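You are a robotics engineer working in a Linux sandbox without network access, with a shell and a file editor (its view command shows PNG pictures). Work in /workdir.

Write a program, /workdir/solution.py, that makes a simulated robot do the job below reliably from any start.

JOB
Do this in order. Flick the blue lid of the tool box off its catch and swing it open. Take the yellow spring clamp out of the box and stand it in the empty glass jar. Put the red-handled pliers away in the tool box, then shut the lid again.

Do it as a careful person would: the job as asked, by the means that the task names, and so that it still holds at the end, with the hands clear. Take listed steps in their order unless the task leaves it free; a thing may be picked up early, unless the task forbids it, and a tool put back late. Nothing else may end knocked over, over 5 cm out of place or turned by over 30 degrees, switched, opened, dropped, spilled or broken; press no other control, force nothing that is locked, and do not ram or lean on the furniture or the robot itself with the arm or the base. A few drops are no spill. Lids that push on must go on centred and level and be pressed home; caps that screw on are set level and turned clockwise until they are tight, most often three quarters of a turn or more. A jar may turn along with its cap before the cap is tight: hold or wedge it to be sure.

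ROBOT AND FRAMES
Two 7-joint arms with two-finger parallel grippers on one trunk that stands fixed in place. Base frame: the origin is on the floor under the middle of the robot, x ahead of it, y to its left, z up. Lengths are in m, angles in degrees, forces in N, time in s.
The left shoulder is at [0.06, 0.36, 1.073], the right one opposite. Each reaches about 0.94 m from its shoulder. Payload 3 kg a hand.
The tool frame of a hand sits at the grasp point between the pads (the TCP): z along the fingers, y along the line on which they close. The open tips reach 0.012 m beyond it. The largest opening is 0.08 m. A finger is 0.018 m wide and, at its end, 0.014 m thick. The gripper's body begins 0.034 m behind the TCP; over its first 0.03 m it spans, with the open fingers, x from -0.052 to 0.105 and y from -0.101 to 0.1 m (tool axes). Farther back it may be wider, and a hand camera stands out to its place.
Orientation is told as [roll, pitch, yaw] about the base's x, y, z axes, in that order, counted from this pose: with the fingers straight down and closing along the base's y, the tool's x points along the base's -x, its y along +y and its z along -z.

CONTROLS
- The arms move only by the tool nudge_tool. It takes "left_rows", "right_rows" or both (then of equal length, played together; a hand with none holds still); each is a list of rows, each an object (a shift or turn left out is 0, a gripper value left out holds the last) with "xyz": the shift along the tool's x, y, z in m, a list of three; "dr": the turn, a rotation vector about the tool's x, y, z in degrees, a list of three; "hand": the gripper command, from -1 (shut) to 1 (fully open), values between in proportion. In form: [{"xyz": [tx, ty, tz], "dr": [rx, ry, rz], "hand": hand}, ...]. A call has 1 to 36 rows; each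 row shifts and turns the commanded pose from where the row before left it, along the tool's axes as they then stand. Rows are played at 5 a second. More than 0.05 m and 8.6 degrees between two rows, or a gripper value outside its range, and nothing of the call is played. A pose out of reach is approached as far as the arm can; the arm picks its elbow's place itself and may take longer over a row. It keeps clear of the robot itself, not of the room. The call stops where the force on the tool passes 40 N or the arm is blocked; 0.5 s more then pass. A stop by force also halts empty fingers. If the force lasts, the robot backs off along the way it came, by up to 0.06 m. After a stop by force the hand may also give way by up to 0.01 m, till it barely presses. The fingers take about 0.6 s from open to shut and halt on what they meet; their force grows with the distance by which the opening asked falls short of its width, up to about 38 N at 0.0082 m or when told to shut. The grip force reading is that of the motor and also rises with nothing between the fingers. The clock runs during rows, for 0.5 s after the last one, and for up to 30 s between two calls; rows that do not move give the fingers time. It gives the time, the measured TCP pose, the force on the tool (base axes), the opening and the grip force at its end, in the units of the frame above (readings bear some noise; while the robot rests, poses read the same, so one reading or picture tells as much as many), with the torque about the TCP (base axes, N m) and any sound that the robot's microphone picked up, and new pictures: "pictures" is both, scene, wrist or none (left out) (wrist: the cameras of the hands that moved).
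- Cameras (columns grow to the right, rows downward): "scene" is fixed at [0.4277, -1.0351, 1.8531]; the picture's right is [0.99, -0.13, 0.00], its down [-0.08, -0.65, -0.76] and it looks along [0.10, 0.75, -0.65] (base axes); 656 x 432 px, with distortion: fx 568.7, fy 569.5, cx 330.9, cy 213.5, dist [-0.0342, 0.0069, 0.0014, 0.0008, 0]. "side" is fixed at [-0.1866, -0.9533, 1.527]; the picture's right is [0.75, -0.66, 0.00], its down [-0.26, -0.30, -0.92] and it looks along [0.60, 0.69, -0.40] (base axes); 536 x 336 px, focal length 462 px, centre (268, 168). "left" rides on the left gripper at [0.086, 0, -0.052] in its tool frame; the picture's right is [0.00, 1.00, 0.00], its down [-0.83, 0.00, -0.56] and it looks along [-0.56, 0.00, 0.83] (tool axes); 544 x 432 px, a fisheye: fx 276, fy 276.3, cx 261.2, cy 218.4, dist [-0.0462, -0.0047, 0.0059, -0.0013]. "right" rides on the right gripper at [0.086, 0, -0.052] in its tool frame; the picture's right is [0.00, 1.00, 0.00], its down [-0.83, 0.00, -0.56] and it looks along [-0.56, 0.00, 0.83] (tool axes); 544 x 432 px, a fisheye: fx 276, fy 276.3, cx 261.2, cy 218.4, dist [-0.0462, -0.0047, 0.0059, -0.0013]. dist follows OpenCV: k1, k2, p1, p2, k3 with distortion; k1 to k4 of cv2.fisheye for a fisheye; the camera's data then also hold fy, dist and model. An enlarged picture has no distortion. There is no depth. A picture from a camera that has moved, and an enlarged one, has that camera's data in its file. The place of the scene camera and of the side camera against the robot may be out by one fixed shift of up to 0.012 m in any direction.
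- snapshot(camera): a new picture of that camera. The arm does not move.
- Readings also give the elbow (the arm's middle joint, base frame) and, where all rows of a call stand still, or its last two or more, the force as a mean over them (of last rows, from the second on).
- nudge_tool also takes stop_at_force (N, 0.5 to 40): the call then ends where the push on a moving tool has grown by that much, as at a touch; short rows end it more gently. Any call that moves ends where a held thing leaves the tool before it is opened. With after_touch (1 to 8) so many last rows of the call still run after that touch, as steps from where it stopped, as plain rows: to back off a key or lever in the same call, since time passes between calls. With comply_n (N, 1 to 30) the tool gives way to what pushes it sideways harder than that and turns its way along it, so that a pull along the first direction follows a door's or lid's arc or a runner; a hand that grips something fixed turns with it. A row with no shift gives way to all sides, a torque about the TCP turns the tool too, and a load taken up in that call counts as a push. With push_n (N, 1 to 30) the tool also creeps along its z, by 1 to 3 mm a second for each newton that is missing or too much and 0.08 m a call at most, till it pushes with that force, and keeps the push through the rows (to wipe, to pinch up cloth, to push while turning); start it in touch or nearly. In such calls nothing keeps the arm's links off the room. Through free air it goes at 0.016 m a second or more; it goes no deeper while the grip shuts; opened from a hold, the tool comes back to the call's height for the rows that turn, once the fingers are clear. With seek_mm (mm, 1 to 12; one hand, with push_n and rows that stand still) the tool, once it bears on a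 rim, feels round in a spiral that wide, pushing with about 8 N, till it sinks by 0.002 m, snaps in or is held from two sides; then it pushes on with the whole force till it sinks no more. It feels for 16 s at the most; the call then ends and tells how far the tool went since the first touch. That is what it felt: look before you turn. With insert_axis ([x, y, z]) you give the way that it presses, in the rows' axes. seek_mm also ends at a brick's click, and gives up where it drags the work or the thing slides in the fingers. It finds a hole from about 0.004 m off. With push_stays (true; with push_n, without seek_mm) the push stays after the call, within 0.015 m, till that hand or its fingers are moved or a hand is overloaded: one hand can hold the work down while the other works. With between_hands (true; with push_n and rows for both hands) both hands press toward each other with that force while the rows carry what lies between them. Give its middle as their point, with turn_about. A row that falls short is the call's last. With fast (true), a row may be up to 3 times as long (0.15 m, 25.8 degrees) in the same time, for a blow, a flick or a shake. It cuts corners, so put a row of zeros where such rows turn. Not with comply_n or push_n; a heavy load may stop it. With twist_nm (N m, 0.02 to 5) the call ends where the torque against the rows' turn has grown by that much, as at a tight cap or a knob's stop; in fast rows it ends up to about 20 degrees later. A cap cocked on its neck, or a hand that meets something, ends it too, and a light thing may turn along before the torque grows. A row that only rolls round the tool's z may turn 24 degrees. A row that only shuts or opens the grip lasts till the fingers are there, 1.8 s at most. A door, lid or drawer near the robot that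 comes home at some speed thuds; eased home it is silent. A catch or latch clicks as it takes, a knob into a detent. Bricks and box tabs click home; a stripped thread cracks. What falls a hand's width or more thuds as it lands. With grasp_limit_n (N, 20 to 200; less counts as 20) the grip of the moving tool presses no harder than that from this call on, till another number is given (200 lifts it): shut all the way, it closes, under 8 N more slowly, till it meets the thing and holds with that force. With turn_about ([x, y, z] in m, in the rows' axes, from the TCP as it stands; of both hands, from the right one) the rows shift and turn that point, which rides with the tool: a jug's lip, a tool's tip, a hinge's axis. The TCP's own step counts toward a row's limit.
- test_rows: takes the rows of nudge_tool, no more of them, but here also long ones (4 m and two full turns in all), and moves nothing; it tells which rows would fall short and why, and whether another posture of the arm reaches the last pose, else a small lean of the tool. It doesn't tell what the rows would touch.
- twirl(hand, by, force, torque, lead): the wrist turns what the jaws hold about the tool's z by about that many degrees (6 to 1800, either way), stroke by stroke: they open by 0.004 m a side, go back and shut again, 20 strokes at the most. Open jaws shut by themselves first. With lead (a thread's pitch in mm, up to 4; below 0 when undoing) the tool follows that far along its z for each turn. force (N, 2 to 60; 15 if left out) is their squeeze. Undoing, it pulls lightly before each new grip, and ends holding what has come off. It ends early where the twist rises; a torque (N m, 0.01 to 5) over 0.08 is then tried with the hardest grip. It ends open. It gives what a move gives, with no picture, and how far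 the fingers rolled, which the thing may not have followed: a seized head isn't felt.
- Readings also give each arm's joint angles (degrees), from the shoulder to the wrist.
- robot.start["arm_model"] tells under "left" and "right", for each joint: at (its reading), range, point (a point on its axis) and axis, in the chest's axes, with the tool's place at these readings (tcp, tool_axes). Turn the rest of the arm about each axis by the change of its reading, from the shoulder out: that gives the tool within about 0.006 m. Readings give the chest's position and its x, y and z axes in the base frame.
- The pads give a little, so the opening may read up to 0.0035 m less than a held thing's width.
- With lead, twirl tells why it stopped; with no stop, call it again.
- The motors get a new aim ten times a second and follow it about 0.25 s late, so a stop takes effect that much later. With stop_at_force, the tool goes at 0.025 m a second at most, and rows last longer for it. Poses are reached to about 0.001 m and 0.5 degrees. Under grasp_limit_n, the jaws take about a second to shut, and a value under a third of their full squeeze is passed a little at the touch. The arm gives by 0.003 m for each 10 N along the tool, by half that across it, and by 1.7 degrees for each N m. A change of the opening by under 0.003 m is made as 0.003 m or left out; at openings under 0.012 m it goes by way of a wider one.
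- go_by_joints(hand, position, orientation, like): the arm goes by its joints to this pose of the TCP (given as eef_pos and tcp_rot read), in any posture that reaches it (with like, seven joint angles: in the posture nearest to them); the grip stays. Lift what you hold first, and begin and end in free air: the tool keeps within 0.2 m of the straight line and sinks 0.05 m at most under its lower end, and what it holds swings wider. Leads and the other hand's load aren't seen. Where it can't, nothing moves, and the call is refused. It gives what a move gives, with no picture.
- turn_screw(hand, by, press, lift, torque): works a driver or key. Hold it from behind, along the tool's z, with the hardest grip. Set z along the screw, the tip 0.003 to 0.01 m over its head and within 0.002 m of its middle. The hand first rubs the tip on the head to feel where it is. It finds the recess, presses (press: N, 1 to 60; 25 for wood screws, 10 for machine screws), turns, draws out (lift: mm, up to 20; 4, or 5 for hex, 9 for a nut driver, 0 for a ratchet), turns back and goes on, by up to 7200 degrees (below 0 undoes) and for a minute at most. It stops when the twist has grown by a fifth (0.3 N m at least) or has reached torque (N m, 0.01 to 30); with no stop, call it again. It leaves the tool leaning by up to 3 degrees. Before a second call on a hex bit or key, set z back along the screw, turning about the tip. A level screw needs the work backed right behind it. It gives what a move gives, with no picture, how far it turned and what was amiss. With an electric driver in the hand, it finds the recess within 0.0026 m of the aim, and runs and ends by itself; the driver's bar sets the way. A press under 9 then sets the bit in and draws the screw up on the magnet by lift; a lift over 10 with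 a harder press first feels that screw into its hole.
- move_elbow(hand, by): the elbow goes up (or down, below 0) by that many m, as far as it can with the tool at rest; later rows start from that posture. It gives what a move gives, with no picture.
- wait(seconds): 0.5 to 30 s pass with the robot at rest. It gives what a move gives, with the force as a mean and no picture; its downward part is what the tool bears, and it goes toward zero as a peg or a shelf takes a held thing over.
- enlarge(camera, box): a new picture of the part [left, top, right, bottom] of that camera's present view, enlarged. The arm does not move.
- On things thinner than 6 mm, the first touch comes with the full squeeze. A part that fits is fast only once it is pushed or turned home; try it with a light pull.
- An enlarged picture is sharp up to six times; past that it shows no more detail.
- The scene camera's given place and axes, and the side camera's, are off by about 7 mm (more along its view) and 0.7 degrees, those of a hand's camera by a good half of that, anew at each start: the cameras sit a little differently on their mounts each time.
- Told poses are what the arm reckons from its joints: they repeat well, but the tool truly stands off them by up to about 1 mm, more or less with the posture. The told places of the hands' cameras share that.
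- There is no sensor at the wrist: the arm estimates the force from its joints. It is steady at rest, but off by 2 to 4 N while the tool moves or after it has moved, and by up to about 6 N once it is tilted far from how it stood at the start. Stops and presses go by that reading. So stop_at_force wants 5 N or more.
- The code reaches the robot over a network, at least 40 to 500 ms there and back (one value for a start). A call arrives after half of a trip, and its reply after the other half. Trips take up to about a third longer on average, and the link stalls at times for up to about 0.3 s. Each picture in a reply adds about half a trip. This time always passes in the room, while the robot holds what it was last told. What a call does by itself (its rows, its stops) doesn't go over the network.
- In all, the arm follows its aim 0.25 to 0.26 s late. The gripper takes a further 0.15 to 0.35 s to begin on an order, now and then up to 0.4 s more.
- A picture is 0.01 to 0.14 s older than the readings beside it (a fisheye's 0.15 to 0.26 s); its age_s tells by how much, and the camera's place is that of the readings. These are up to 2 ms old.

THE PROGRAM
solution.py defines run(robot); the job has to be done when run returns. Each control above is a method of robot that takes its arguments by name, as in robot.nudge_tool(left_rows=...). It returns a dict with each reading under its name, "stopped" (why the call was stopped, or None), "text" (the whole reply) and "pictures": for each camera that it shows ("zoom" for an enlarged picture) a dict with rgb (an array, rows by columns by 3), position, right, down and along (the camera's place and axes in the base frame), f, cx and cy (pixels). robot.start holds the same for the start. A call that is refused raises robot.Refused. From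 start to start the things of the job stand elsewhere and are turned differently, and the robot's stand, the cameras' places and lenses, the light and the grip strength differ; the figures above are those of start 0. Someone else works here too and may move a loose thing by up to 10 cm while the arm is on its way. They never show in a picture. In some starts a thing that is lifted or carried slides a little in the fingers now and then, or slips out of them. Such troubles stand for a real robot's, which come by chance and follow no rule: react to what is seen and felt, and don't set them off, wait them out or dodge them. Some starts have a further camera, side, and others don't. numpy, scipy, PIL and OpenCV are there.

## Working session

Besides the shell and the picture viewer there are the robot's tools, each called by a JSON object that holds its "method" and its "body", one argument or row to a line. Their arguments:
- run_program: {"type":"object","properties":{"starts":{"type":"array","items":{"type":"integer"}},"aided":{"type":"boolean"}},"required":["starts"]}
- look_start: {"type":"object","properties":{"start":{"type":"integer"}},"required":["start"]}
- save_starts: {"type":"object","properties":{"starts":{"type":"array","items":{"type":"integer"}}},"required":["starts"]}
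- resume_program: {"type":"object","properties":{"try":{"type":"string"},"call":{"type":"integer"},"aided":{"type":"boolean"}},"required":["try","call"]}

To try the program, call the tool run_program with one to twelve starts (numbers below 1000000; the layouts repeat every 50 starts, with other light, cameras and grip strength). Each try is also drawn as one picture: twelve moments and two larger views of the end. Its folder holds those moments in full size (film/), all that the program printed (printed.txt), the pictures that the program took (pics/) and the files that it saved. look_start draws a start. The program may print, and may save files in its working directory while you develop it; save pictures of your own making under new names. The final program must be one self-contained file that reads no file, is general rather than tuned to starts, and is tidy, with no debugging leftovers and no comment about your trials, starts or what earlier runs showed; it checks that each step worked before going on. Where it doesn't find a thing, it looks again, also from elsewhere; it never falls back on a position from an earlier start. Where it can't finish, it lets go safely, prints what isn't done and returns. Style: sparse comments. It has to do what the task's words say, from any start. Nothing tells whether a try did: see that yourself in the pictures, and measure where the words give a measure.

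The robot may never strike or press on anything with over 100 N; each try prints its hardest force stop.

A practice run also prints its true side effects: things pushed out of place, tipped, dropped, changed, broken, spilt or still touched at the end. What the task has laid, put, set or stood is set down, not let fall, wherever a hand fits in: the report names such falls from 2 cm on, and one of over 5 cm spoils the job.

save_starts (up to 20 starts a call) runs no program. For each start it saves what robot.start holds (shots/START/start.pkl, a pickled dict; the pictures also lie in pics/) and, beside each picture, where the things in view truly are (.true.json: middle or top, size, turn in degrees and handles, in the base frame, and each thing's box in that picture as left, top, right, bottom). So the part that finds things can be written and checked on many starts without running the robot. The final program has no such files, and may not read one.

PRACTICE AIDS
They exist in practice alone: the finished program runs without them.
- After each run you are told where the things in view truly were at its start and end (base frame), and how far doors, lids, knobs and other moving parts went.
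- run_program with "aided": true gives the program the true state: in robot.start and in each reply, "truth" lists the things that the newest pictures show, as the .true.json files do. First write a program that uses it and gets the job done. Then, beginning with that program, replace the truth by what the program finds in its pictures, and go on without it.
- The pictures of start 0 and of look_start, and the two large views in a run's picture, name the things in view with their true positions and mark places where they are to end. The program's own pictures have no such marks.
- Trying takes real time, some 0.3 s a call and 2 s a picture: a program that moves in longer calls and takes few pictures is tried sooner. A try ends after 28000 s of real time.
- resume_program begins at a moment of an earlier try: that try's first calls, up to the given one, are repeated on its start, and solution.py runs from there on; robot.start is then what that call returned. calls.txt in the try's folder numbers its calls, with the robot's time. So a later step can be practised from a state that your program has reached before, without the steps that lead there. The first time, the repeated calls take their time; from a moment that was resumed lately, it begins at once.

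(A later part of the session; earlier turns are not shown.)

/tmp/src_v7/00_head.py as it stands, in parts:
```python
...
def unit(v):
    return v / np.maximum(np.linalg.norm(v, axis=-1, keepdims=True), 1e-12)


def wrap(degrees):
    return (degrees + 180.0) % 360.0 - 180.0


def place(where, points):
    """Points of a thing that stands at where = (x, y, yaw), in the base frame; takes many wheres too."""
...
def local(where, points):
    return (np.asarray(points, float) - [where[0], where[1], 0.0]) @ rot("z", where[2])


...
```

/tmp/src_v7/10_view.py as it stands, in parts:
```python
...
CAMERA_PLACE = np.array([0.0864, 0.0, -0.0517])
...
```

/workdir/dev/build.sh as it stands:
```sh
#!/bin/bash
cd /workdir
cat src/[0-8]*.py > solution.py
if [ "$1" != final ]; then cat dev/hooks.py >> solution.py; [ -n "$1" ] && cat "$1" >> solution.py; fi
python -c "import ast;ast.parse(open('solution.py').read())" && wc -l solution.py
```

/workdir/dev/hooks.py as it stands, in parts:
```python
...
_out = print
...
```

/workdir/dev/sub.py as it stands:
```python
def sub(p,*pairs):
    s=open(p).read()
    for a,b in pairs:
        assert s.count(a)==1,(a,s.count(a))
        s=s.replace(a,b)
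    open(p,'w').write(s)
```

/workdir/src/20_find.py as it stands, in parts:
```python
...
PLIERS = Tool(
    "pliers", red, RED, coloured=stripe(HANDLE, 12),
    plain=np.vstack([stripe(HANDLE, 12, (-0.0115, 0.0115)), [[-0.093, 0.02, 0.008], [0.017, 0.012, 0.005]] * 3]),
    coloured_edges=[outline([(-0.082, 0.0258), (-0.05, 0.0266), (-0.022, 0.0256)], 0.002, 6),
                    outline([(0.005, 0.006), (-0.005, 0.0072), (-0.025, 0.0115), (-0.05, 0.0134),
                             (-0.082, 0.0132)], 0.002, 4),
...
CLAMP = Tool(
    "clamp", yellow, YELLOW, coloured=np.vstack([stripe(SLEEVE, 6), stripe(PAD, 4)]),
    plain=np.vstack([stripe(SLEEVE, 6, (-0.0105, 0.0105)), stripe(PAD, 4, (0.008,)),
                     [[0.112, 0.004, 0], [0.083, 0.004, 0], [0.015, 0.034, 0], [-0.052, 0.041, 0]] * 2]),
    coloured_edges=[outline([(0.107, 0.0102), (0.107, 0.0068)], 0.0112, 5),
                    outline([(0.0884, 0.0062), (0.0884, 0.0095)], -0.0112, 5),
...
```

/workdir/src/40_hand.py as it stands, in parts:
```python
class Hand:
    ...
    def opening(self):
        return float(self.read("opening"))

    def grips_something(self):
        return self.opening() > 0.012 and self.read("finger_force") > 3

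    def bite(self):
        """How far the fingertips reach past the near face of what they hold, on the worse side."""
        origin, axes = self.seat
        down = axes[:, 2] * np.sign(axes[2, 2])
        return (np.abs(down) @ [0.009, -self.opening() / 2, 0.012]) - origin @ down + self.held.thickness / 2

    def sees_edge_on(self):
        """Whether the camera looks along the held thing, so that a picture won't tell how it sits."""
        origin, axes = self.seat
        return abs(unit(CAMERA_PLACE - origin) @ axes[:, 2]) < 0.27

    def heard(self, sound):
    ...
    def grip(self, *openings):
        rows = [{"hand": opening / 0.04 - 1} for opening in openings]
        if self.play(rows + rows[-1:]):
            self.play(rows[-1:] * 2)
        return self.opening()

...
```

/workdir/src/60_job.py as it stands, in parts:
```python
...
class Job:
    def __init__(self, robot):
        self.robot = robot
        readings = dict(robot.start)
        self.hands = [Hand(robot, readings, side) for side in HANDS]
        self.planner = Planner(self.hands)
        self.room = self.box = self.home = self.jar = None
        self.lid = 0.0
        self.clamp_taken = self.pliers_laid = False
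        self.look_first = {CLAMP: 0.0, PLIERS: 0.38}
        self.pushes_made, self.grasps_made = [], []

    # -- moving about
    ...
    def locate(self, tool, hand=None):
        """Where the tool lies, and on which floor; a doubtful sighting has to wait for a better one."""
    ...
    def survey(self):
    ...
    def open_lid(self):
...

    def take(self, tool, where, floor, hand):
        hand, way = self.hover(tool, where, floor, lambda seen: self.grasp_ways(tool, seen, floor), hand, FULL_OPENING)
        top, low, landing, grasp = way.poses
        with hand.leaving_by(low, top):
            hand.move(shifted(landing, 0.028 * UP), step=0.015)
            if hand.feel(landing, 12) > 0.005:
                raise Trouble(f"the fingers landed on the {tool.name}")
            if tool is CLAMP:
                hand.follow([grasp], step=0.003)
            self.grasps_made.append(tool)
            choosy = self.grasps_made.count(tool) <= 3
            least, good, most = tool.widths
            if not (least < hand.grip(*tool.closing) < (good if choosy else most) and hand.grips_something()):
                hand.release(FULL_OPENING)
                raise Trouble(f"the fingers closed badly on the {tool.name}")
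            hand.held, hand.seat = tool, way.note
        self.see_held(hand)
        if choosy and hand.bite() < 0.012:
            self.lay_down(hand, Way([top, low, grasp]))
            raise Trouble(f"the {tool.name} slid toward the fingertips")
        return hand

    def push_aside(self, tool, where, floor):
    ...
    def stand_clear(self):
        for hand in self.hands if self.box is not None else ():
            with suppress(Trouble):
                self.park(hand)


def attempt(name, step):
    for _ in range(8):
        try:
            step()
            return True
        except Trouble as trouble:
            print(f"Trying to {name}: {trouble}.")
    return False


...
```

```bash
cd /workdir && cp -r src /tmp/src_v8 && cat dev/sub.py && python - <<'E'
import sys; sys.path.insert(0,'dev')
from sub import sub
sub('src/40_hand.py',
('''    def bite(self):
        """How far the fingertips reach past the near face of what they hold, on the worse side."""
        origin, axes = self.seat
        down = axes[:, 2] * np.sign(axes[2, 2])
        return (np.abs(down) @ [0.009, -self.opening() / 2, 0.012]) - origin @ down + self.held.thickness / 2

    def sees_edge_on(self):
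        """Whether the camera looks along the held thing, so that a picture won't tell how it sits."""
        origin, axes = self.seat
        return abs(unit(CAMERA_PLACE - origin) @ axes[:, 2]) < 0.27
''','''    def viewing_angle(self):
        """How steeply the camera looks onto the flat side of the held thing."""
        origin, axes = self.seat
        return np.degrees(np.arcsin(abs(unit(CAMERA_PLACE - origin) @ axes[:, 2])))

    def sees_edge_on(self):
        return self.viewing_angle() < 16

    def holds_by_the_tips(self):
        """Whether the held thing is seen to sit at the very end of the fingers; from square on, it doesn't show."""
        origin, axes = self.seat
        down = axes[:, 2] * np.sign(axes[2, 2])
        bite = np.abs(down) @ [0.009, -self.opening() / 2, 0.012] - origin @ down + self.held.thickness / 2
        return bite < 0.012 and self.viewing_angle() < 58
'''))
sub('src/60_job.py',
('''        self.pushes_made, self.grasps_made = [], []
''','''        self.pushes_made, self.widths_felt = [], {CLAMP: [], PLIERS: []}
'''),
('''    def take(self, tool, where, floor, hand):
''','''    def closes_well(self, hand, tool):
        """Shuts the fingers on the tool. A wide grip means that it lies askew, unless a new grasp feels the same."""
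        width, earlier = hand.grip(*tool.closing), self.widths_felt[tool]
        least, good, most = tool.widths
        settled = len(earlier) >= 3 or any(abs(width - other) < 0.0003 for other in earlier)
        earlier.append(width)
        return least < width < (most if settled else good) and hand.grips_something()

    def take(self, tool, where, floor, hand):
'''),
('''            self.grasps_made.append(tool)
            choosy = self.grasps_made.count(tool) <= 3
            least, good, most = tool.widths
            if not (least < hand.grip(*tool.closing) < (good if choosy else most) and hand.grips_something()):
''','''            if not self.closes_well(hand, tool):
'''),
('''        if choosy and hand.bite() < 0.012:
''','''        if hand.holds_by_the_tips() and len(self.widths_felt[tool]) <= 3:
'''),
('''    for _ in range(8):
        try:
            step()''','''    for _ in range(10):
        try:
            step()'''))
E
grep -n "bite\|grasps_made" src/*.py dev/fake.py dev/fuzz.py; awk 'length>120' src/*.py; dev/build.sh; cat dev/fuzz.py | head -80
```

```text
def sub(p,*pairs):
    s=open(p).read()
    for a,b in pairs:
        assert s.count(a)==1,(a,s.count(a))
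        s=s.replace(a,b)
    open(p,'w').write(s)
src/40_hand.py:44:        bite = np.abs(down) @ [0.009, -self.opening() / 2, 0.012] - origin @ down + self.held.thickness / 2
src/40_hand.py:45:        return bite < 0.012 and self.viewing_angle() < 58
1709 solution.py
__name__='x'
exec(open('/workdir/dev/fake.py').read())
def outline_pts(tool): return lattice(np.linspace(-0.088,0.085,8) if tool is PLIERS else np.linspace(-0.046,0.108,8),[-0.026,0,0.026] if tool is PLIERS else [-0.042,0,0.042],[0.83])
def fuzz(seed,kind):
    global R
    rng=np.random.default_rng(seed); n=int(rng.integers(50))
    R=Fake(n,False); R.notes=[]; t=time.time(); job=Job(R); R.step='survey'; job.survey()
    job.note_room(R.box); job.note_box(R.box,105.0); job.home=job.box; R.box=job.roomy_place(); job.note_box(R.box,105.0)
    tool=PLIERS if kind in('pl','front') else CLAMP
    for _ in range(10000):
        if kind=='pl': l=[rng.uniform(-0.17,0.12),rng.uniform(0.2,0.32) if rng.random()<0.7 else rng.uniform(0.32,0.62),rng.uniform(0,360)]
        elif kind=='front': l=[rng.uniform(-0.18,-0.12),rng.uniform(-0.1,0.25),rng.uniform(0,360)]
        elif kind=='in': l=[rng.uniform(-0.06,0.06),rng.uniform(-0.14,0.14),180+rng.uniform(-45,45)]
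        else: l=[rng.uniform(-0.17,0.1),rng.uniform(-0.6,-0.2),rng.uniform(0,360)]
        w=np.array([*place(R.box,[l[0],l[1],0])[:2],R.box[2]+l[2]]); P=place(w,outline_pts(tool)); L=local(R.box,P)
        inside=(np.abs(L[:,:2])<[0.11,0.2]).all(1)
        if job.planner.distances(P,('box','furniture','jar')).min()>0.002 and (inside.all() if kind=='in' else not inside.any()): break
    if tool is PLIERS: R.pl=w; job.note_jar(job.jar,JAR+CLAMP_IN_JAR)
    else: R.cl=w
    floor=BOX_FLOOR if kind=='in' else TABLE_Z
    job.locate=lambda tool,hand=None:((R.pl if tool is PLIERS else R.cl),floor)
    try:
        if tool is PLIERS:
            R.step='stow_pliers'; job.stow_pliers()
        else:
            R.step='move_clamp'; job.move_clamp()
        res='ok'
    except Trouble as e: res=f'FAIL {e}'
    print(kind,seed,n,np.round(l,3),res,' '.join(R.notes),round(time.time()-t),'s',flush=True)
for seed in range(int(sys.argv[2]),int(sys.argv[3])): fuzz(seed,sys.argv[1])
```

```bash
cd /workdir && export OMP_NUM_THREADS=1 OPENBLAS_NUM_THREADS=1 && (timeout 550 python dev/fuzz.py pl 2000 2040 > /tmp/f1.txt 2>&1 & timeout 550 python dev/fuzz.py in 2000 2025 > /tmp/f2.txt 2>&1; wait); for f in /tmp/f1.txt /tmp/f2.txt; do echo $f $(grep -c ' ok' $f) of $(wc -l < $f); grep -v ' ok' $f | cut -c1-200; done
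```

```text
/tmp/f1.txt 40 of 40
/tmp/f2.txt 24 of 25
in 2000 11 [  0.019  -0.132 180.59 ] FAIL no arm can get there without touching something r 2 s
```

```bash
cd /workdir && export OMP_NUM_THREADS=1 OPENBLAS_NUM_THREADS=1 && cat /tmp/f2.txt | cut -c1-160; cat dev/fake.py
```

```text
in 2000 11 [  0.019  -0.132 180.59 ] FAIL no arm can get there without touching something r 2 s
in 2001 1 [  0.034  -0.078 188.905] ok r (c lean 5 cost 0.8) 2 s
in 2002 42 [  0.022   0.106 220.334] ok r (c lean 10 cost 1.7) 2 s
in 2003 39 [  0.028   0.044 156.089] ok r (c lean 5 cost 0.8) 2 s
in 2004 35 [  0.031  -0.113 196.848] ok r l (c lean 12 cost 7.2) PUSH(0.042,0,None,6) (c lean 5 cost 0.8) 6 s
in 2005 15 [  0.027  -0.009 188.667] ok r (c lean 0 cost 0.0) 2 s
in 2006 7 [  0.02    0.032 176.167] ok r (c lean 5 cost 0.8) 2 s
in 2007 19 [  0.02   -0.087 217.999] ok r (c lean 5 cost 0.8) 2 s
in 2008 33 [  0.005  -0.025 139.706] ok r (c lean 0 cost 0.0) 2 s
in 2009 45 [  0.019   0.104 178.585] ok r r (c lean 12 cost 8.2) PUSH(0.042,0,None,6) (c lean 5 cost 0.8) 5 s
in 2010 38 [  0.01   -0.05  156.671] ok r (c lean 10 cost 1.7) SHORT 2 s
in 2011 35 [  0.029   0.108 195.26 ] ok r r (c lean 0 cost 6.0) PUSH(0.042,0,None,6) (c lean 5 cost 0.8) 5 s
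in 2012 43 [  0.029   0.022 192.88 ] ok r (c lean 0 cost 0.0) 2 s
in 2013 23 [  0.041   0.014 184.292] ok r (c lean 10 cost 1.7) 2 s
in 2014 19 [  0.026  -0.066 182.415] ok r (c lean 0 cost 0.0) 2 s
in 2015 39 [  0.035  -0.071 182.371] ok r (c lean 5 cost 0.8) 2 s
in 2016 10 [  0.024   0.125 217.403] ok r r (c lean 12 cost 7.2) PUSH(0.042,0,None,6) (c lean 10 cost 1.7) 7 s
in 2017 21 [  0.036   0.006 183.748] ok r (c lean 5 cost 0.8) 2 s
in 2018 15 [  0.021  -0.108 135.321] ok r (c lean 15 cost 4.0) 2 s
in 2019 15 [  0.018   0.052 182.635] ok r (c lean 5 cost 0.8) SHORT 2 s
in 2020 1 [  0.03    0.083 189.591] ok r (c lean 5 cost 0.8) SHORT 2 s
in 2021 37 [  0.036   0.084 192.831] ok r (c lean 10 cost 1.7) 2 s
in 2022 35 [  0.018  -0.015 139.059] ok r (c lean 10 cost 1.7) 2 s
in 2023 23 [  0.007  -0.015 210.086] ok r (c lean 5 cost 0.8) 2 s
in 2024 12 [  0.033  -0.004 177.122] ok r (c lean 0 cost 0.0) 2 s
exec(open('/workdir/dev/env.py').read())
import traceback
def truth(s):
    d={}
    for f in glob.glob(f'/workdir/shots/{s}/pics/*.true.json'):
        for t in json.load(open(f))['things']: d[t['name']]=t
    return d
class Fake:
    class Refused(Exception): pass
    def __init__(s,n,verbose):
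        s.start=start(n); T=truth(n); s.v=verbose
        s.arm={h:Arm(s.start,h) for h in HANDS}; s.q={h:np.array(s.start[h+'_joint angles']) for h in HANDS}
        s.aim={h:(np.array(s.start[h+'_eef_pos']),rot('xyz',s.start[h+'_tcp_rot'])@FINGERS_DOWN) for h in HANDS}
        s.op={h:0.08 for h in HANDS}; s.calls=0; s.jcalls=0; s.rows=0
        ax=T['tool box lid']['axis']; yaw=np.degrees(np.arctan2(-ax[0],ax[1])); c=place([*T['tool box lid']['pivot'][:2],yaw],[-0.106,0,0])
        s.box=np.array([*c[:2],yaw]); s.lid=0; s.jar=np.array(T['preserving jar']['centre'][:2])
        p=T['pliers']; s.pl=np.array([*place([*p['centre'][:2],p['yaw']],[0.004,0.007,0])[:2],p['yaw']]); s.step=''; s.trace=[]; s.cl=np.array([*place(s.box,[0.016,0,0])[:2],s.box[2]+180])
    def reply(s):
        r={'stopped':None,'text':'','pictures':s.start['pictures']}
        for h in HANDS:
            p,R,_=s.arm[h].forward(s.q[h]); r[h+'_eef_pos']=p[0]; r[h+'_tcp_rot']=Rotation.from_matrix(R[0]@FINGERS_DOWN).as_euler('xyz',degrees=True)
            r[h+'_joint angles']=s.q[h]; r[h+'_opening']=s.op[h]; r[h+'_ft_force']=[0,0,0]; r[h+'_finger_force']=38
        return r
    def snapshot(s,camera): return s.reply()
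    def nudge_tool(s,**k):
        h='left' if 'left_rows' in k else 'right'; s.calls+=1
        assert 1<=len(k[h+'_rows'])<=36
        for row in k[h+'_rows']:
            p,R=s.aim[h]; d=np.array(row.get('xyz',[0,0,0.])); w=np.array(row.get('dr',[0,0,0.])); s.rows+=1
            m=3 if k.get('fast') else 1
            assert np.linalg.norm(d)<=0.05*m and np.linalg.norm(w)<=8.6*m
            s.aim[h]=(p+R@d,R@rotvec(w))
            q,ok=s.arm[h].solve(*s.aim[h],s.q[h],10); s.q[h]=q[0]; s.trace.append((h,q[0]))
            if not ok[0] and s.v: print('   SHORT',s.step,h,s.aim[h][0],q[0].round())
            if 'hand' in row:
                s.op[h]=(row['hand']+1)*0.04
                if s.op[h]<0.01:
                    l=local(s.box,s.aim[h][0])
                    if abs(l[1])<0.01 and (l[0]>-0.125) and l[2]>0.94: s.op[h]=0.07
                    elif l[2]<0.85: s.op[h]=0.046
                    elif l[2]<1.0 and np.linalg.norm(s.aim[h][0][:2]-s.jar)<0.02: s.op[h]=0.054
        if not ok[0]: s.aim[h]=tuple(x[0] for x in s.arm[h].forward(s.q[h])[:2]); s.notes.append('SHORT')
        if k.get('fast'): s.lid=2.4
        return s.reply()
    def go_by_joints(s,hand,position,orientation,like):
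        s.calls+=1; s.jcalls+=1
        s.aim[hand]=(np.array(position),rot('xyz',orientation)@FINGERS_DOWN)
        q,ok=s.arm[hand].solve(*s.aim[hand],np.array(like),20); assert ok[0]; s.q[hand]=q[0]; s.trace.append((hand,q[0]))
        return s.reply()
R=None
find_mount=lambda p,o:(np.zeros(6),1)
find_shut_box=lambda v:(R.box+[0.005,0.005,1],1)
def fit_box(view,where,angle,edges,reach):
    if edges is OVER_OPEN_LID or edges is FROM_ABOVE: return where,105,1
    return R.box,(0 if R.step=='shut_lid' else R.lid),1
find_jar=lambda v,t,s:(R.jar,1)
def find_lying(view,tool,floor,spots,yaw=None):
    if tool is CLAMP: return R.cl,1
    return R.pl,1
find_held=lambda view,tool,pose,guess:(guess,1)
fit_held=lambda view,tool,pose,guesses:(guesses[0],1)
jar_has_moved=lambda v,j:False
_aside=Job.push_aside
def aside(self,tool,where,floor):
    _aside(self,tool,where,floor); w=R.way
    new=np.array([*(where[:2]+0.7*(w.poses[4][0]-w.poses[3][0])[:2]),where[2]]); R.notes.append(f'PUSH{w.note}'.replace(' ',''))
    if tool is CLAMP: R.cl=new
    else: R.pl=new
Job.push_aside=aside
_lay=Job.lay_down
def lay(self,hand,way):
    seat=hand.seat; _lay(self,hand,way); p,A=way.poses[1]; x=(A@seat[1])[:,0]
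    if np.abs(local(self.box,p)[1])>0.2:
        R.pl=np.array([*(p+A@seat[0])[:2],np.degrees(np.arctan2(x[1],x[0]))]); R.notes.append('STAGE')
Job.lay_down=lay
standing_match=lambda v,j:1
_hover=Job.hover
def hover(self,tool,*a):
    h,w=_hover(self,tool,*a); R.way=w; R.notes.append(f'({tool.name[0]} lean {np.degrees(np.arccos(min(1,-w.poses[2][1][2,2]))):.0f} cost {w.cost:.1f})'); return h,w
Job.hover=hover
_pt=Job.pinching_tab
def pt(self,hand,angle,pitches):
    R.notes.append(str(pitches).replace(' ','')); return _pt(self,hand,angle,pitches)
Job.pinching_tab=pt
_ch=Planner.rank
def ch(self,ways,hands,*a,**k):
    try: out=_ch(self,ways,hands,*a,**k)
    except OutOfReach:
        if R.v: print('  plan',R.step,len(ways),[h.side for h in hands],None)
        raise
    o=out[0]
    if R.v: print('  plan',R.step,len(ways),[h.side for h in hands],(o[1].side,o[2].round(),o[0].note if not isinstance(o[0].note,tuple) else '',o[0].poses[-1][0]))
    if len(hands)==2: R.notes.append(o[1].side[0])
    return out
Planner.rank=ch
_tr=Planner.travel
def tr(self,*a):
    ok=_tr(self,*a)
    if not ok: R.notes.append('NOROUTE')
    return ok
Planner.travel=tr
def go(n,verbose=False):
    global R
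    R=Fake(n,verbose); R.notes=[]; t=time.time()
    try:
        job=Job(R)
        for name in ('survey','open_lid','move_clamp','stow_pliers','shut_lid'):
            R.step=name; j=R.jcalls; getattr(job,name)(); R.notes.append(f'{name[:5]}:{R.jcalls-j}')
        for h in job.hands: job.park(h)
        res='ok'
    except Trouble as e:
        res=f'FAIL {R.step} {e}'
        if verbose: traceback.print_exc()
    print(n,res,'calls',R.calls,'rows',R.rows,' '.join(R.notes),round(time.time()-t),'s',flush=True)
if __name__=='__main__':
    a=[int(x) for x in sys.argv[1:] if x!='v']
    for n in a: go(n,'v' in sys.argv)
```

{"method": "run_program", "body": {
  "starts": [240,203,222,202,212,219,245,231]
}}

```text
start 240: the program ran to its end; ended at 211 s after 113 calls; force stops 0; side effects: none; picture: runs/050_start240/film.png
truly, at the start (base frame, m): tool box lid middle [0.679, 0.0, 0.987], turned to -0.0 degrees (shut 0.0, open 105.0); preserving jar middle [0.659, -0.283, 0.876], turned -72.0 degrees; pliers middle [0.602, 0.497, 0.828], turned -7.0 degrees; cheese safe right door middle [0.439, 0.57, 1.3], turned to 0.0 degrees (shut 0.0, open 95.0); cheese safe left door middle [0.141, 0.57, 1.3], turned to 0.0 degrees (shut 0.0, open 95.0)
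truly, at the end (base frame, m): tool box lid middle [0.678, 0.0, 0.987], turned to -0.0 degrees (shut 0.0, open 105.0); spring clamp middle [0.672, -0.297, 0.904], turned -47.0 degrees; preserving jar middle [0.658, -0.282, 0.876], turned -69.0 degrees; pliers middle [0.684, -0.007, 0.832], turned 34.0 degrees; tool box top [0.679, 0.0, 0.824], turned -90.0 degrees; cheese safe right door middle [0.439, 0.57, 1.3], turned to 0.0 degrees (shut 0.0, open 95.0); cheese safe left door middle [0.141, 0.57, 1.3], turned to 0.0 degrees (shut 0.0, open 95.0)
truly, parts that move: tool box lid turns from 0 (shut) to 105 (open) degrees: -0 at the start, -0 to 105 on the way, -0 at the end; cheese safe right door turns from 0 (shut) to 95 (open) degrees: 0 at the start, 0 to 0 on the way, 0 at the end; cheese safe left door turns from 0 (shut) to 95 (open) degrees: 0 at the start, 0 to 0 on the way, 0 at the end; left hot plate heat dial turns from 210 (shut) to 0 (open) degrees: 210 at the start, 210 to 210 on the way, 210 at the end; raisins tin lid turns from 0 (shut) to 105 (open) degrees: -0 at the start, -0 to -0 on the way, -0 at the end; vanilla tin lid turns from 0 (shut) to 105 (open) degrees: -0 at the start, -0 to -0 on the way, -0 at the end; poppy tin lid turns from 0 (shut) to 105 (open) degrees: -0 at the start, -0 to -0 on the way, -0 at the end; slow cooker heat dial turns from 210 (shut) to 0 (open) degrees: 210 at the start, 210 to 210 on the way, 210 at the end
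[113] Done.

start 203: the program ran to its end; ended at 229 s after 113 calls; force stops 0; side effects: none; picture: runs/050_start203/film.png
truly, at the start (base frame, m): tool box lid middle [0.729, 0.0, 0.987], turned to -0.0 degrees (shut 0.0, open 105.0); preserving jar middle [0.68, -0.39, 0.876], turned -93.0 degrees; pliers middle [0.677, 0.483, 0.828], turned -141.0 degrees; cheese safe right door middle [0.489, 0.57, 1.3], turned to 0.0 degrees (shut 0.0, open 95.0); cheese safe left door middle [0.191, 0.57, 1.3], turned to 0.0 degrees (shut 0.0, open 95.0)
truly, at the end (base frame, m): tool box lid middle [0.729, -0.001, 0.987], turned to -0.0 degrees (shut 0.0, open 105.0); spring clamp middle [0.691, -0.41, 0.905], turned -52.0 degrees; preserving jar middle [0.68, -0.392, 0.876], turned -92.0 degrees; pliers middle [0.737, 0.006, 0.832], turned -129.0 degrees; tool box top [0.73, -0.001, 0.824], turned -90.0 degrees; cheese safe right door middle [0.489, 0.57, 1.3], turned to 0.0 degrees (shut 0.0, open 95.0); cheese safe left door middle [0.191, 0.57, 1.3], turned to 0.0 degrees (shut 0.0, open 95.0); wheel of hard cheese middle [0.31, 0.69, 1.096], turned -180.0 degrees
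truly, parts that move: tool box lid turns from 0 (shut) to 105 (open) degrees: -0 at the start, -0 to 105 on the way, -0 at the end; cheese safe right door turns from 0 (shut) to 95 (open) degrees: 0 at the start, 0 to 0 on the way, 0 at the end; cheese safe left door turns from 0 (shut) to 95 (open) degrees: 0 at the start, 0 to 0 on the way, 0 at the end; slow cooker heat dial turns from 210 (shut) to 0 (open) degrees: 210 at the start, 210 to 210 on the way, 210 at the end; jam table spoon drawer slides from 0 (shut) to 352 (open) mm: 0 at the start, 0 to 0 on the way, 0 at the end; left hot plate heat dial turns from 210 (shut) to 0 (open) degrees: 210 at the start, 210 to 210 on the way, 210 at the end; jam table lid drawer slides from 0 (shut) to 352 (open) mm: 0 at the start, 0 to 0 on the way, 0 at the end; raisins tin lid turns from 0 (shut) to 105 (open) degrees: -0 at the start, -0 to -0 on the way, -0 at the end
[76] Trying to put the pliers in the box: the fingers closed badly on the pliers.
[113] Done.

start 222: the program ran to its end; ended at 206 s after 104 calls; force stops 0; side effects: none; picture: runs/050_start222/film.png
truly, at the start (base frame, m): tool box lid middle [0.729, 0.05, 0.987], turned to -0.0 degrees (shut 0.0, open 105.0); preserving jar middle [0.61, -0.425, 0.876], turned -122.0 degrees; pliers middle [0.642, 0.454, 0.828], turned -81.0 degrees; cheese safe right door middle [0.489, 0.62, 1.3], turned to 0.0 degrees (shut 0.0, open 95.0)
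truly, at the end (base frame, m): tool box lid middle [0.731, 0.051, 0.987], turned to -0.0 degrees (shut 0.0, open 105.0); spring clamp middle [0.621, -0.445, 0.905], turned -74.0 degrees; preserving jar middle [0.61, -0.426, 0.876], turned -121.0 degrees; pliers middle [0.743, 0.043, 0.832], turned 34.0 degrees; cheese safe left door middle [0.191, 0.62, 1.3], turned to 0.0 degrees (shut 0.0, open 95.0); cheese safe right door middle [0.489, 0.62, 1.3], turned to 0.0 degrees (shut 0.0, open 95.0)
truly, parts that move: tool box lid turns from 0 (shut) to 105 (open) degrees: -0 at the start, -0 to 105 on the way, -0 at the end; cheese safe right door turns from 0 (shut) to 95 (open) degrees: 0 at the start, 0 to 0 on the way, 0 at the end; cheese safe left door turns from 0 (shut) to 95 (open) degrees: 0 at the start, 0 to 0 on the way, 0 at the end; jam table spoon drawer slides from 0 (shut) to 352 (open) mm: 0 at the start, 0 to 0 on the way, 0 at the end; left hot plate heat dial turns from 210 (shut) to 0 (open) degrees: 210 at the start, 210 to 210 on the way, 210 at the end; jam table lid drawer slides from 0 (shut) to 352 (open) mm: 0 at the start, 0 to 0 on the way, 0 at the end; raisins tin lid turns from 0 (shut) to 105 (open) degrees: -0 at the start, -0 to -0 on the way, -0 at the end; vanilla tin lid turns from 0 (shut) to 105 (open) degrees: -0 at the start, -0 to -0 on the way, -0 at the end
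[104] Done.

start 202: the program ran to its end; ended at 270 s after 118 calls; force stops 0; side effects: none; picture: runs/050_start202/film.png
truly, at the start (base frame, m): tool box lid middle [0.679, 0.0, 0.987], turned to -0.0 degrees (shut 0.0, open 105.0); preserving jar middle [0.652, -0.477, 0.876], turned 179.0 degrees; pliers middle [0.611, 0.284, 0.828], turned 169.0 degrees; cheese safe right door middle [0.439, 0.57, 1.3], turned to 0.0 degrees (shut 0.0, open 95.0)
truly, at the end (base frame, m): tool box lid middle [0.68, -0.001, 0.987], turned to -0.0 degrees (shut 0.0, open 105.0); spring clamp middle [0.661, -0.494, 0.904], turned -66.0 degrees; preserving jar middle [0.651, -0.475, 0.876], turned 180.0 degrees; pliers middle [0.685, -0.008, 0.832], turned -33.0 degrees; tool box top [0.681, -0.001, 0.824], turned -89.0 degrees; cheese safe right door middle [0.439, 0.57, 1.3], turned to 0.0 degrees (shut 0.0, open 95.0); cheese safe left door middle [0.141, 0.57, 1.3], turned to 0.0 degrees (shut 0.0, open 95.0); wheel of hard cheese middle [0.26, 0.69, 1.096], turned -180.0 degrees
truly, parts that move: tool box lid turns from 0 (shut) to 105 (open) degrees: -0 at the start, -0 to 105 on the way, -0 at the end; cheese safe right door turns from 0 (shut) to 95 (open) degrees: 0 at the start, 0 to 0 on the way, 0 at the end; slow cooker heat dial turns from 210 (shut) to 0 (open) degrees: 210 at the start, 210 to 210 on the way, 210 at the end; jam table spoon drawer slides from 0 (shut) to 352 (open) mm: 0 at the start, 0 to 0 on the way, 0 at the end; left hot plate heat dial turns from 210 (shut) to 0 (open) degrees: 210 at the start, 210 to 210 on the way, 210 at the end; jam table lid drawer slides from 0 (shut) to 352 (open)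 mm: 0 at the start, 0 to 0 on the way, 0 at the end; raisins tin lid turns from 0 (shut) to 105 (open) degrees: -0 at the start, -0 to -0 on the way, -0 at the end; vanilla tin lid turns from 0 (shut) to 105 (open) degrees: -0 at the start, -0 to -0 on the way, -0 at the end
[118] Done.

start 212: the program ran to its end; ended at 259 s after 118 calls; force stops 0; side effects: none; picture: runs/050_start212/film.png
truly, at the start (base frame, m): tool box lid middle [0.679, 0.0, 0.987], turned to -0.0 degrees (shut 0.0, open 105.0); preserving jar middle [0.609, -0.402, 0.876], turned -17.0 degrees; pliers middle [0.65, 0.268, 0.828], turned -173.0 degrees; cheese safe right door middle [0.439, 0.57, 1.3], turned to 0.0 degrees (shut 0.0, open 95.0)
truly, at the end (base frame, m): tool box lid middle [0.68, 0.0, 0.987], turned to -0.0 degrees (shut 0.0, open 105.0); spring clamp middle [0.621, -0.418, 0.904], turned -44.0 degrees; preserving jar middle [0.609, -0.401, 0.876], turned -16.0 degrees; pliers middle [0.692, 0.0, 0.832], turned 137.0 degrees; tool box top [0.681, 0.0, 0.824], turned -91.0 degrees; cheese safe right door middle [0.439, 0.57, 1.3], turned to 0.0 degrees (shut 0.0, open 95.0); cheese safe left door middle [0.141, 0.57, 1.3], turned to 0.0 degrees (shut 0.0, open 95.0); wheel of hard cheese middle [0.26, 0.69, 1.096], turned -180.0 degrees
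truly, parts that move: tool box lid turns from 0 (shut) to 105 (open) degrees: -0 at the start, -0 to 104.4 on the way, -0 at the end; cheese safe right door turns from 0 (shut) to 95 (open) degrees: 0 at the start, 0 to 0 on the way, 0 at the end; jam table spoon drawer slides from 0 (shut) to 352 (open) mm: 0 at the start, 0 to 0 on the way, 0 at the end; left hot plate heat dial turns from 210 (shut) to 0 (open) degrees: 210 at the start, 210 to 210 on the way, 210 at the end; jam table lid drawer slides from 0 (shut) to 352 (open) mm: 0 at the start, 0 to 0 on the way, 0 at the end; raisins tin lid turns from 0 (shut) to 105 (open) degrees: -0 at the start, -0 to -0 on the way, -0 at the end; vanilla tin lid turns from 0 (shut) to 105 (open) degrees: -0 at the start, -0 to -0 on the way, -0 at the end; poppy tin lid turns from 0 (shut) to 105 (open) degrees: -0 at the start, -0 to -0 on the way, -0 at the end
[118] Done.

start 219: the program ran to its end; ended at 330 s after 155 calls; force stops 0; side effects: none; picture: runs/050_start219/film.png
truly, at the start (base frame, m): tool box lid middle [0.729, 0.0, 0.987], turned to -0.0 degrees (shut 0.0, open 105.0); preserving jar middle [0.627, -0.386, 0.876], turned 107.0 degrees; pliers middle [0.702, 0.262, 0.828], turned 1.0 degrees; cheese safe right door middle [0.489, 0.57, 1.3], turned to 0.0 degrees (shut 0.0, open 95.0)
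truly, at the end (base frame, m): tool box lid middle [0.731, 0.002, 0.987], turned to -0.0 degrees (shut 0.0, open 105.0); spring clamp middle [0.638, -0.404, 0.904], turned -47.0 degrees; preserving jar middle [0.627, -0.386, 0.876], turned 107.0 degrees; pliers middle [0.757, -0.01, 0.832], turned 43.0 degrees; tool box top [0.732, 0.002, 0.824], turned -90.0 degrees; cheese safe right door middle [0.489, 0.57, 1.3], turned to 0.0 degrees (shut 0.0, open 95.0); cheese safe left door middle [0.191, 0.57, 1.3], turned to 0.0 degrees (shut 0.0, open 95.0)
truly, parts that move: tool box lid turns from 0 (shut) to 105 (open) degrees: -0 at the start, -0 to 104.5 on the way, -0 at the end; cheese safe right door turns from 0 (shut) to 95 (open) degrees: 0 at the start, 0 to 0 on the way, 0 at the end; jam table spoon drawer slides from 0 (shut) to 352 (open) mm: 0 at the start, 0 to 0 on the way, 0 at the end; left hot plate heat dial turns from 210 (shut) to 0 (open) degrees: 210 at the start, 210 to 210 on the way, 210 at the end; jam table lid drawer slides from 0 (shut) to 352 (open) mm: 0 at the start, 0 to 0 on the way, 0 at the end; vanilla tin lid turns from 0 (shut) to 105 (open) degrees: -0 at the start, -0 to -0 on the way, -0 at the end; cinnamon tin lid turns from 0 (shut) to 105 (open) degrees: -0 at the start, -0 to -0 on the way, -0 at the end; sesame tin lid turns from 0 (shut) to 105 (open) degrees: -0 at the start, -0 to -0 on the way, -0 at the end
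[94] Trying to put the pliers in the box: the fingers closed badly on the pliers.
[105] Trying to put the pliers in the box: the fingers closed badly on the pliers.
[116] Trying to put the pliers in the box: the fingers closed badly on the pliers.
[155] Done.

start 245: the program ran to its end; ended at 235 s after 114 calls; force stops 0; side effects: none; picture: runs/050_start245/film.png
truly, at the start (base frame, m): tool box lid middle [0.679, 0.0, 0.987], turned to -0.0 degrees (shut 0.0, open 105.0); preserving jar middle [0.631, -0.491, 0.876], turned -104.0 degrees; pliers middle [0.614, 0.253, 0.828], turned -171.0 degrees; cheese safe right door middle [0.439, 0.57, 1.3], turned to 0.0 degrees (shut 0.0, open 95.0)
truly, at the end (base frame, m): tool box lid middle [0.681, 0.0, 0.987], turned to -0.0 degrees (shut 0.0, open 105.0); spring clamp middle [0.615, -0.504, 0.904], turned -153.0 degrees; preserving jar middle [0.63, -0.49, 0.876], turned -104.0 degrees; pliers middle [0.682, 0.005, 0.832], turned -130.0 degrees; cheese safe right door middle [0.439, 0.57, 1.3], turned to 0.0 degrees (shut 0.0, open 95.0)
truly, parts that move: tool box lid turns from 0 (shut) to 105 (open) degrees: -0 at the start, -0 to 105 on the way, -0 at the end; cheese safe right door turns from 0 (shut) to 95 (open) degrees: 0 at the start, 0 to 0 on the way, 0 at the end; cheese safe left door turns from 0 (shut) to 95 (open) degrees: 0 at the start, 0 to 0 on the way, 0 at the end; jam table spoon drawer slides from 0 (shut) to 352 (open) mm: 0 at the start, 0 to 0 on the way, 0 at the end; left hot plate heat dial turns from 210 (shut) to 0 (open) degrees: 210 at the start, 210 to 210 on the way, 210 at the end; jam table lid drawer slides from 0 (shut)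 to 352 (open) mm: 0 at the start, 0 to 0 on the way, 0 at the end; raisins tin lid turns from 0 (shut) to 105 (open) degrees: -0 at the start, -0 to -0 on the way, -0 at the end; vanilla tin lid turns from 0 (shut) to 105 (open) degrees: -0 at the start, -0 to -0 on the way, -0 at the end
[114] Done.

start 231: the program ran to its end; ended at 215 s after 99 calls; force stops 0; side effects: none; picture: runs/050_start231/film.png
truly, at the start (base frame, m): tool box lid middle [0.679, 0.0, 0.987], turned to -0.0 degrees (shut 0.0, open 105.0); preserving jar middle [0.611, -0.482, 0.876], turned -126.0 degrees; pliers middle [0.627, 0.483, 0.828], turned 175.0 degrees; cheese safe right door middle [0.439, 0.57, 1.3], turned to 0.0 degrees (shut 0.0, open 95.0)
truly, at the end (base frame, m): tool box lid middle [0.678, -0.001, 0.987], turned to -0.0 degrees (shut 0.0, open 105.0); spring clamp middle [0.622, -0.5, 0.904], turned -47.0 degrees; preserving jar middle [0.611, -0.482, 0.876], turned -126.0 degrees; pliers middle [0.682, 0.006, 0.832], turned -138.0 degrees; tool box top [0.679, -0.001, 0.824], turned -90.0 degrees; cheese safe right door middle [0.439, 0.57, 1.3], turned to 0.0 degrees (shut 0.0, open 95.0); cheese safe left door middle [0.141, 0.57, 1.3], turned to 0.0 degrees (shut 0.0, open 95.0); wheel of hard cheese middle [0.26, 0.69, 1.096], turned 180.0 degrees
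truly, parts that move: tool box lid turns from 0 (shut) to 105 (open) degrees: -0 at the start, -0 to 105 on the way, -0 at the end; cheese safe right door turns from 0 (shut) to 95 (open) degrees: 0 at the start, 0 to 0 on the way, 0 at the end; cheese safe left door turns from 0 (shut) to 95 (open) degrees: 0 at the start, 0 to 0 on the way, 0 at the end; left hot plate heat dial turns from 210 (shut) to 0 (open) degrees: 210 at the start, 210 to 210 on the way, 210 at the end; raisins tin lid turns from 0 (shut) to 105 (open) degrees: -0 at the start, -0 to -0 on the way, -0 at the end; vanilla tin lid turns from 0 (shut) to 105 (open) degrees: -0 at the start, -0 to -0 on the way, -0 at the end; poppy tin lid turns from 0 (shut) to 105 (open) degrees: -0 at the start, -0 to -0 on the way, -0 at the end; slow cooker heat dial turns from 210 (shut) to 0 (open) degrees: 210 at the start, 210 to 210 on the way, 210 at the end
[99] Done.
```

```bash
cd /workdir && cat > /tmp/x.py <<'E'

def _run(robot):
    job = Job(robot)
    job.survey()
    rl = Job.raise_lid
    Job.raise_lid = lambda self: None
    job.open_lid()
    Job.raise_lid = rl
    _out("ajar", job.lid)
    _out("press", attempt("shut", job.shut_lid), job.lid)
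    _out("open", attempt("open", job.open_lid), job.lid)
    where, floor = job.locate(CLAMP)
    _out("clamp", where, floor)
    # push it off-centre first, then let the program cope
    box = job.box.copy()
    real = job.push_ways
    def off(tool, seen, fl):
        job.box = np.append(place(box, [0.0, 0.075, 0])[:2], box[2])
        try: return real(tool, seen, fl)
        finally: job.box = box
    job.push_ways = off
    job.push_aside(CLAMP, where, floor)
    job.push_ways = real
    where, floor = job.locate(CLAMP)
    _out("pushed", job.pushes_made, local(job.box, [*where[:2], 0]), wrap(where[2] - job.box[2]))
    job.push_aside(CLAMP, where, floor)
    where, floor = job.locate(CLAMP)
    _out("pushed back", job.pushes_made, local(job.box, [*where[:2], 0]), wrap(where[2] - job.box[2]))
    _out("clamp", attempt("clamp", job.move_clamp))
    job.stand_clear()
E
dev/build.sh /tmp/x.py
```

```text
1739 solution.py
```

{"method": "run_program", "body": {
  "starts": [7,11],
  "aided": true
}}

```text
start 7: the program ran to its end; ended at 210 s after 101 calls; force stops 0; side effects: none; picture: runs/051_start7/film.png
truly, at the start (base frame, m): tool box lid middle [0.679, 0.0, 0.987], turned to -0.0 degrees (shut 0.0, open 105.0); preserving jar middle [0.587, -0.512, 0.876], turned -56.0 degrees; pliers middle [0.653, 0.313, 0.828], turned 49.0 degrees; cheese safe right door middle [0.439, 0.57, 1.3], turned to 0.0 degrees (shut 0.0, open 95.0)
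truly, at the end (base frame, m): tool box lid middle [0.842, -0.001, 1.037], turned to 105.0 degrees (shut 0.0, open 105.0); spring clamp middle [0.593, -0.53, 0.904], turned -58.0 degrees; preserving jar middle [0.582, -0.512, 0.876], turned -56.0 degrees; pliers middle [0.653, 0.313, 0.828], turned 49.0 degrees; tool box top [0.667, -0.001, 0.824], turned -90.0 degrees; cheese safe right door middle [0.439, 0.57, 1.3], turned to 0.0 degrees (shut 0.0, open 95.0)
truly, parts that move: tool box lid turns from 0 (shut) to 105 (open) degrees: -0 at the start, -0 to 105 on the way, 105 at the end; cheese safe right door turns from 0 (shut) to 95 (open) degrees: 0 at the start, 0 to 0 on the way, 0 at the end; slow cooker heat dial turns from 210 (shut) to 0 (open) degrees: 210 at the start, 210 to 210 on the way, 210 at the end; left hot plate heat dial turns from 210 (shut) to 0 (open) degrees: 210 at the start, 210 to 210 on the way, 210 at the end; raisins tin lid turns from 0 (shut) to 105 (open) degrees: -0 at the start, -0 to -0 on the way, -0 at the end; vanilla tin lid turns from 0 (shut) to 105 (open) degrees: -0 at the start, -0 to -0 on the way, -0 at the end; poppy tin lid turns from 0 (shut) to 105 (open) degrees: -0 at the start, -0 to -0 on the way, -0 at the end; right hot plate heat dial turns from 210 (shut) to 0 (open) degrees: 210 at the start, 210 to 210 on the way, 210 at the end
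ajar 2.108460239499682
press True -0.17397522860724438
open True 104.76944113275181
clamp [  0.6956  -0.0007 179.875 ] 0.824
pushed [(0.04, 0.049, -90, 0)] [0.0378 0.0622 0.    ] 152.09136450454628
pushed back [(0.04, 0.049, -90, 0), (-0.015, 0, 90, 1)] [0.0309 0.0402 0.    ] 139.70485045892826
clamp True

start 11: the program ran to its end; ended at 214 s after 105 calls; force stops 0; side effects: none; picture: runs/051_start11/film.png
truly, at the start (base frame, m): tool box lid middle [0.679, 0.0, 0.987], turned to -0.0 degrees (shut 0.0, open 105.0); preserving jar middle [0.56, -0.515, 0.876], turned -161.0 degrees; pliers middle [0.553, 0.396, 0.828], turned -94.0 degrees; cheese safe right door middle [0.439, 0.57, 1.3], turned to 0.0 degrees (shut 0.0, open 95.0)
truly, at the end (base frame, m): tool box lid middle [0.842, 0.0, 1.037], turned to 105.0 degrees (shut 0.0, open 105.0); spring clamp middle [0.563, -0.536, 0.904], turned -89.0 degrees; preserving jar middle [0.56, -0.515, 0.876], turned -161.0 degrees; pliers middle [0.553, 0.396, 0.828], turned -94.0 degrees; tool box top [0.667, -0.001, 0.824], turned -90.0 degrees; cheese safe right door middle [0.439, 0.57, 1.3], turned to 0.0 degrees (shut 0.0, open 95.0); cheese safe left door middle [0.141, 0.57, 1.3], turned to 0.0 degrees (shut 0.0, open 95.0)
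truly, parts that move: tool box lid turns from 0 (shut) to 105 (open) degrees: -0 at the start, -0 to 105 on the way, 105 at the end; cheese safe right door turns from 0 (shut) to 95 (open) degrees: 0 at the start, 0 to 0 on the way, 0 at the end; slow cooker heat dial turns from 210 (shut) to 0 (open) degrees: 210 at the start, 210 to 210 on the way, 210 at the end; jam table spoon drawer slides from 0 (shut) to 352 (open) mm: 0 at the start, 0 to 0 on the way, 0 at the end; left hot plate heat dial turns from 210 (shut) to 0 (open) degrees: 210 at the start, 210 to 210 on the way, 210 at the end; jam table lid drawer slides from 0 (shut) to 352 (open) mm: 0 at the start, 0 to 0 on the way, 0 at the end; raisins tin lid turns from 0 (shut) to 105 (open) degrees: -0 at the start, -0 to -0 on the way, -0 at the end; vanilla tin lid turns from 0 (shut) to 105 (open) degrees: -0 at the start, -0 to -0 on the way, -0 at the end
ajar 2.3484859823624364
press True -0.011831066365428513
open True 105.08086195287122
clamp [  0.6987   0.0009 180.25  ] 0.824
pushed [(0.04, 0.049, -90, 0)] [0.0352 0.0766 0.    ] 170.72379699124934
pushed back [(0.04, 0.049, -90, 0), (-0.015, 0, 90, 1)] [0.0226 0.0271 0.    ] 141.68699774913983
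clamp True
```

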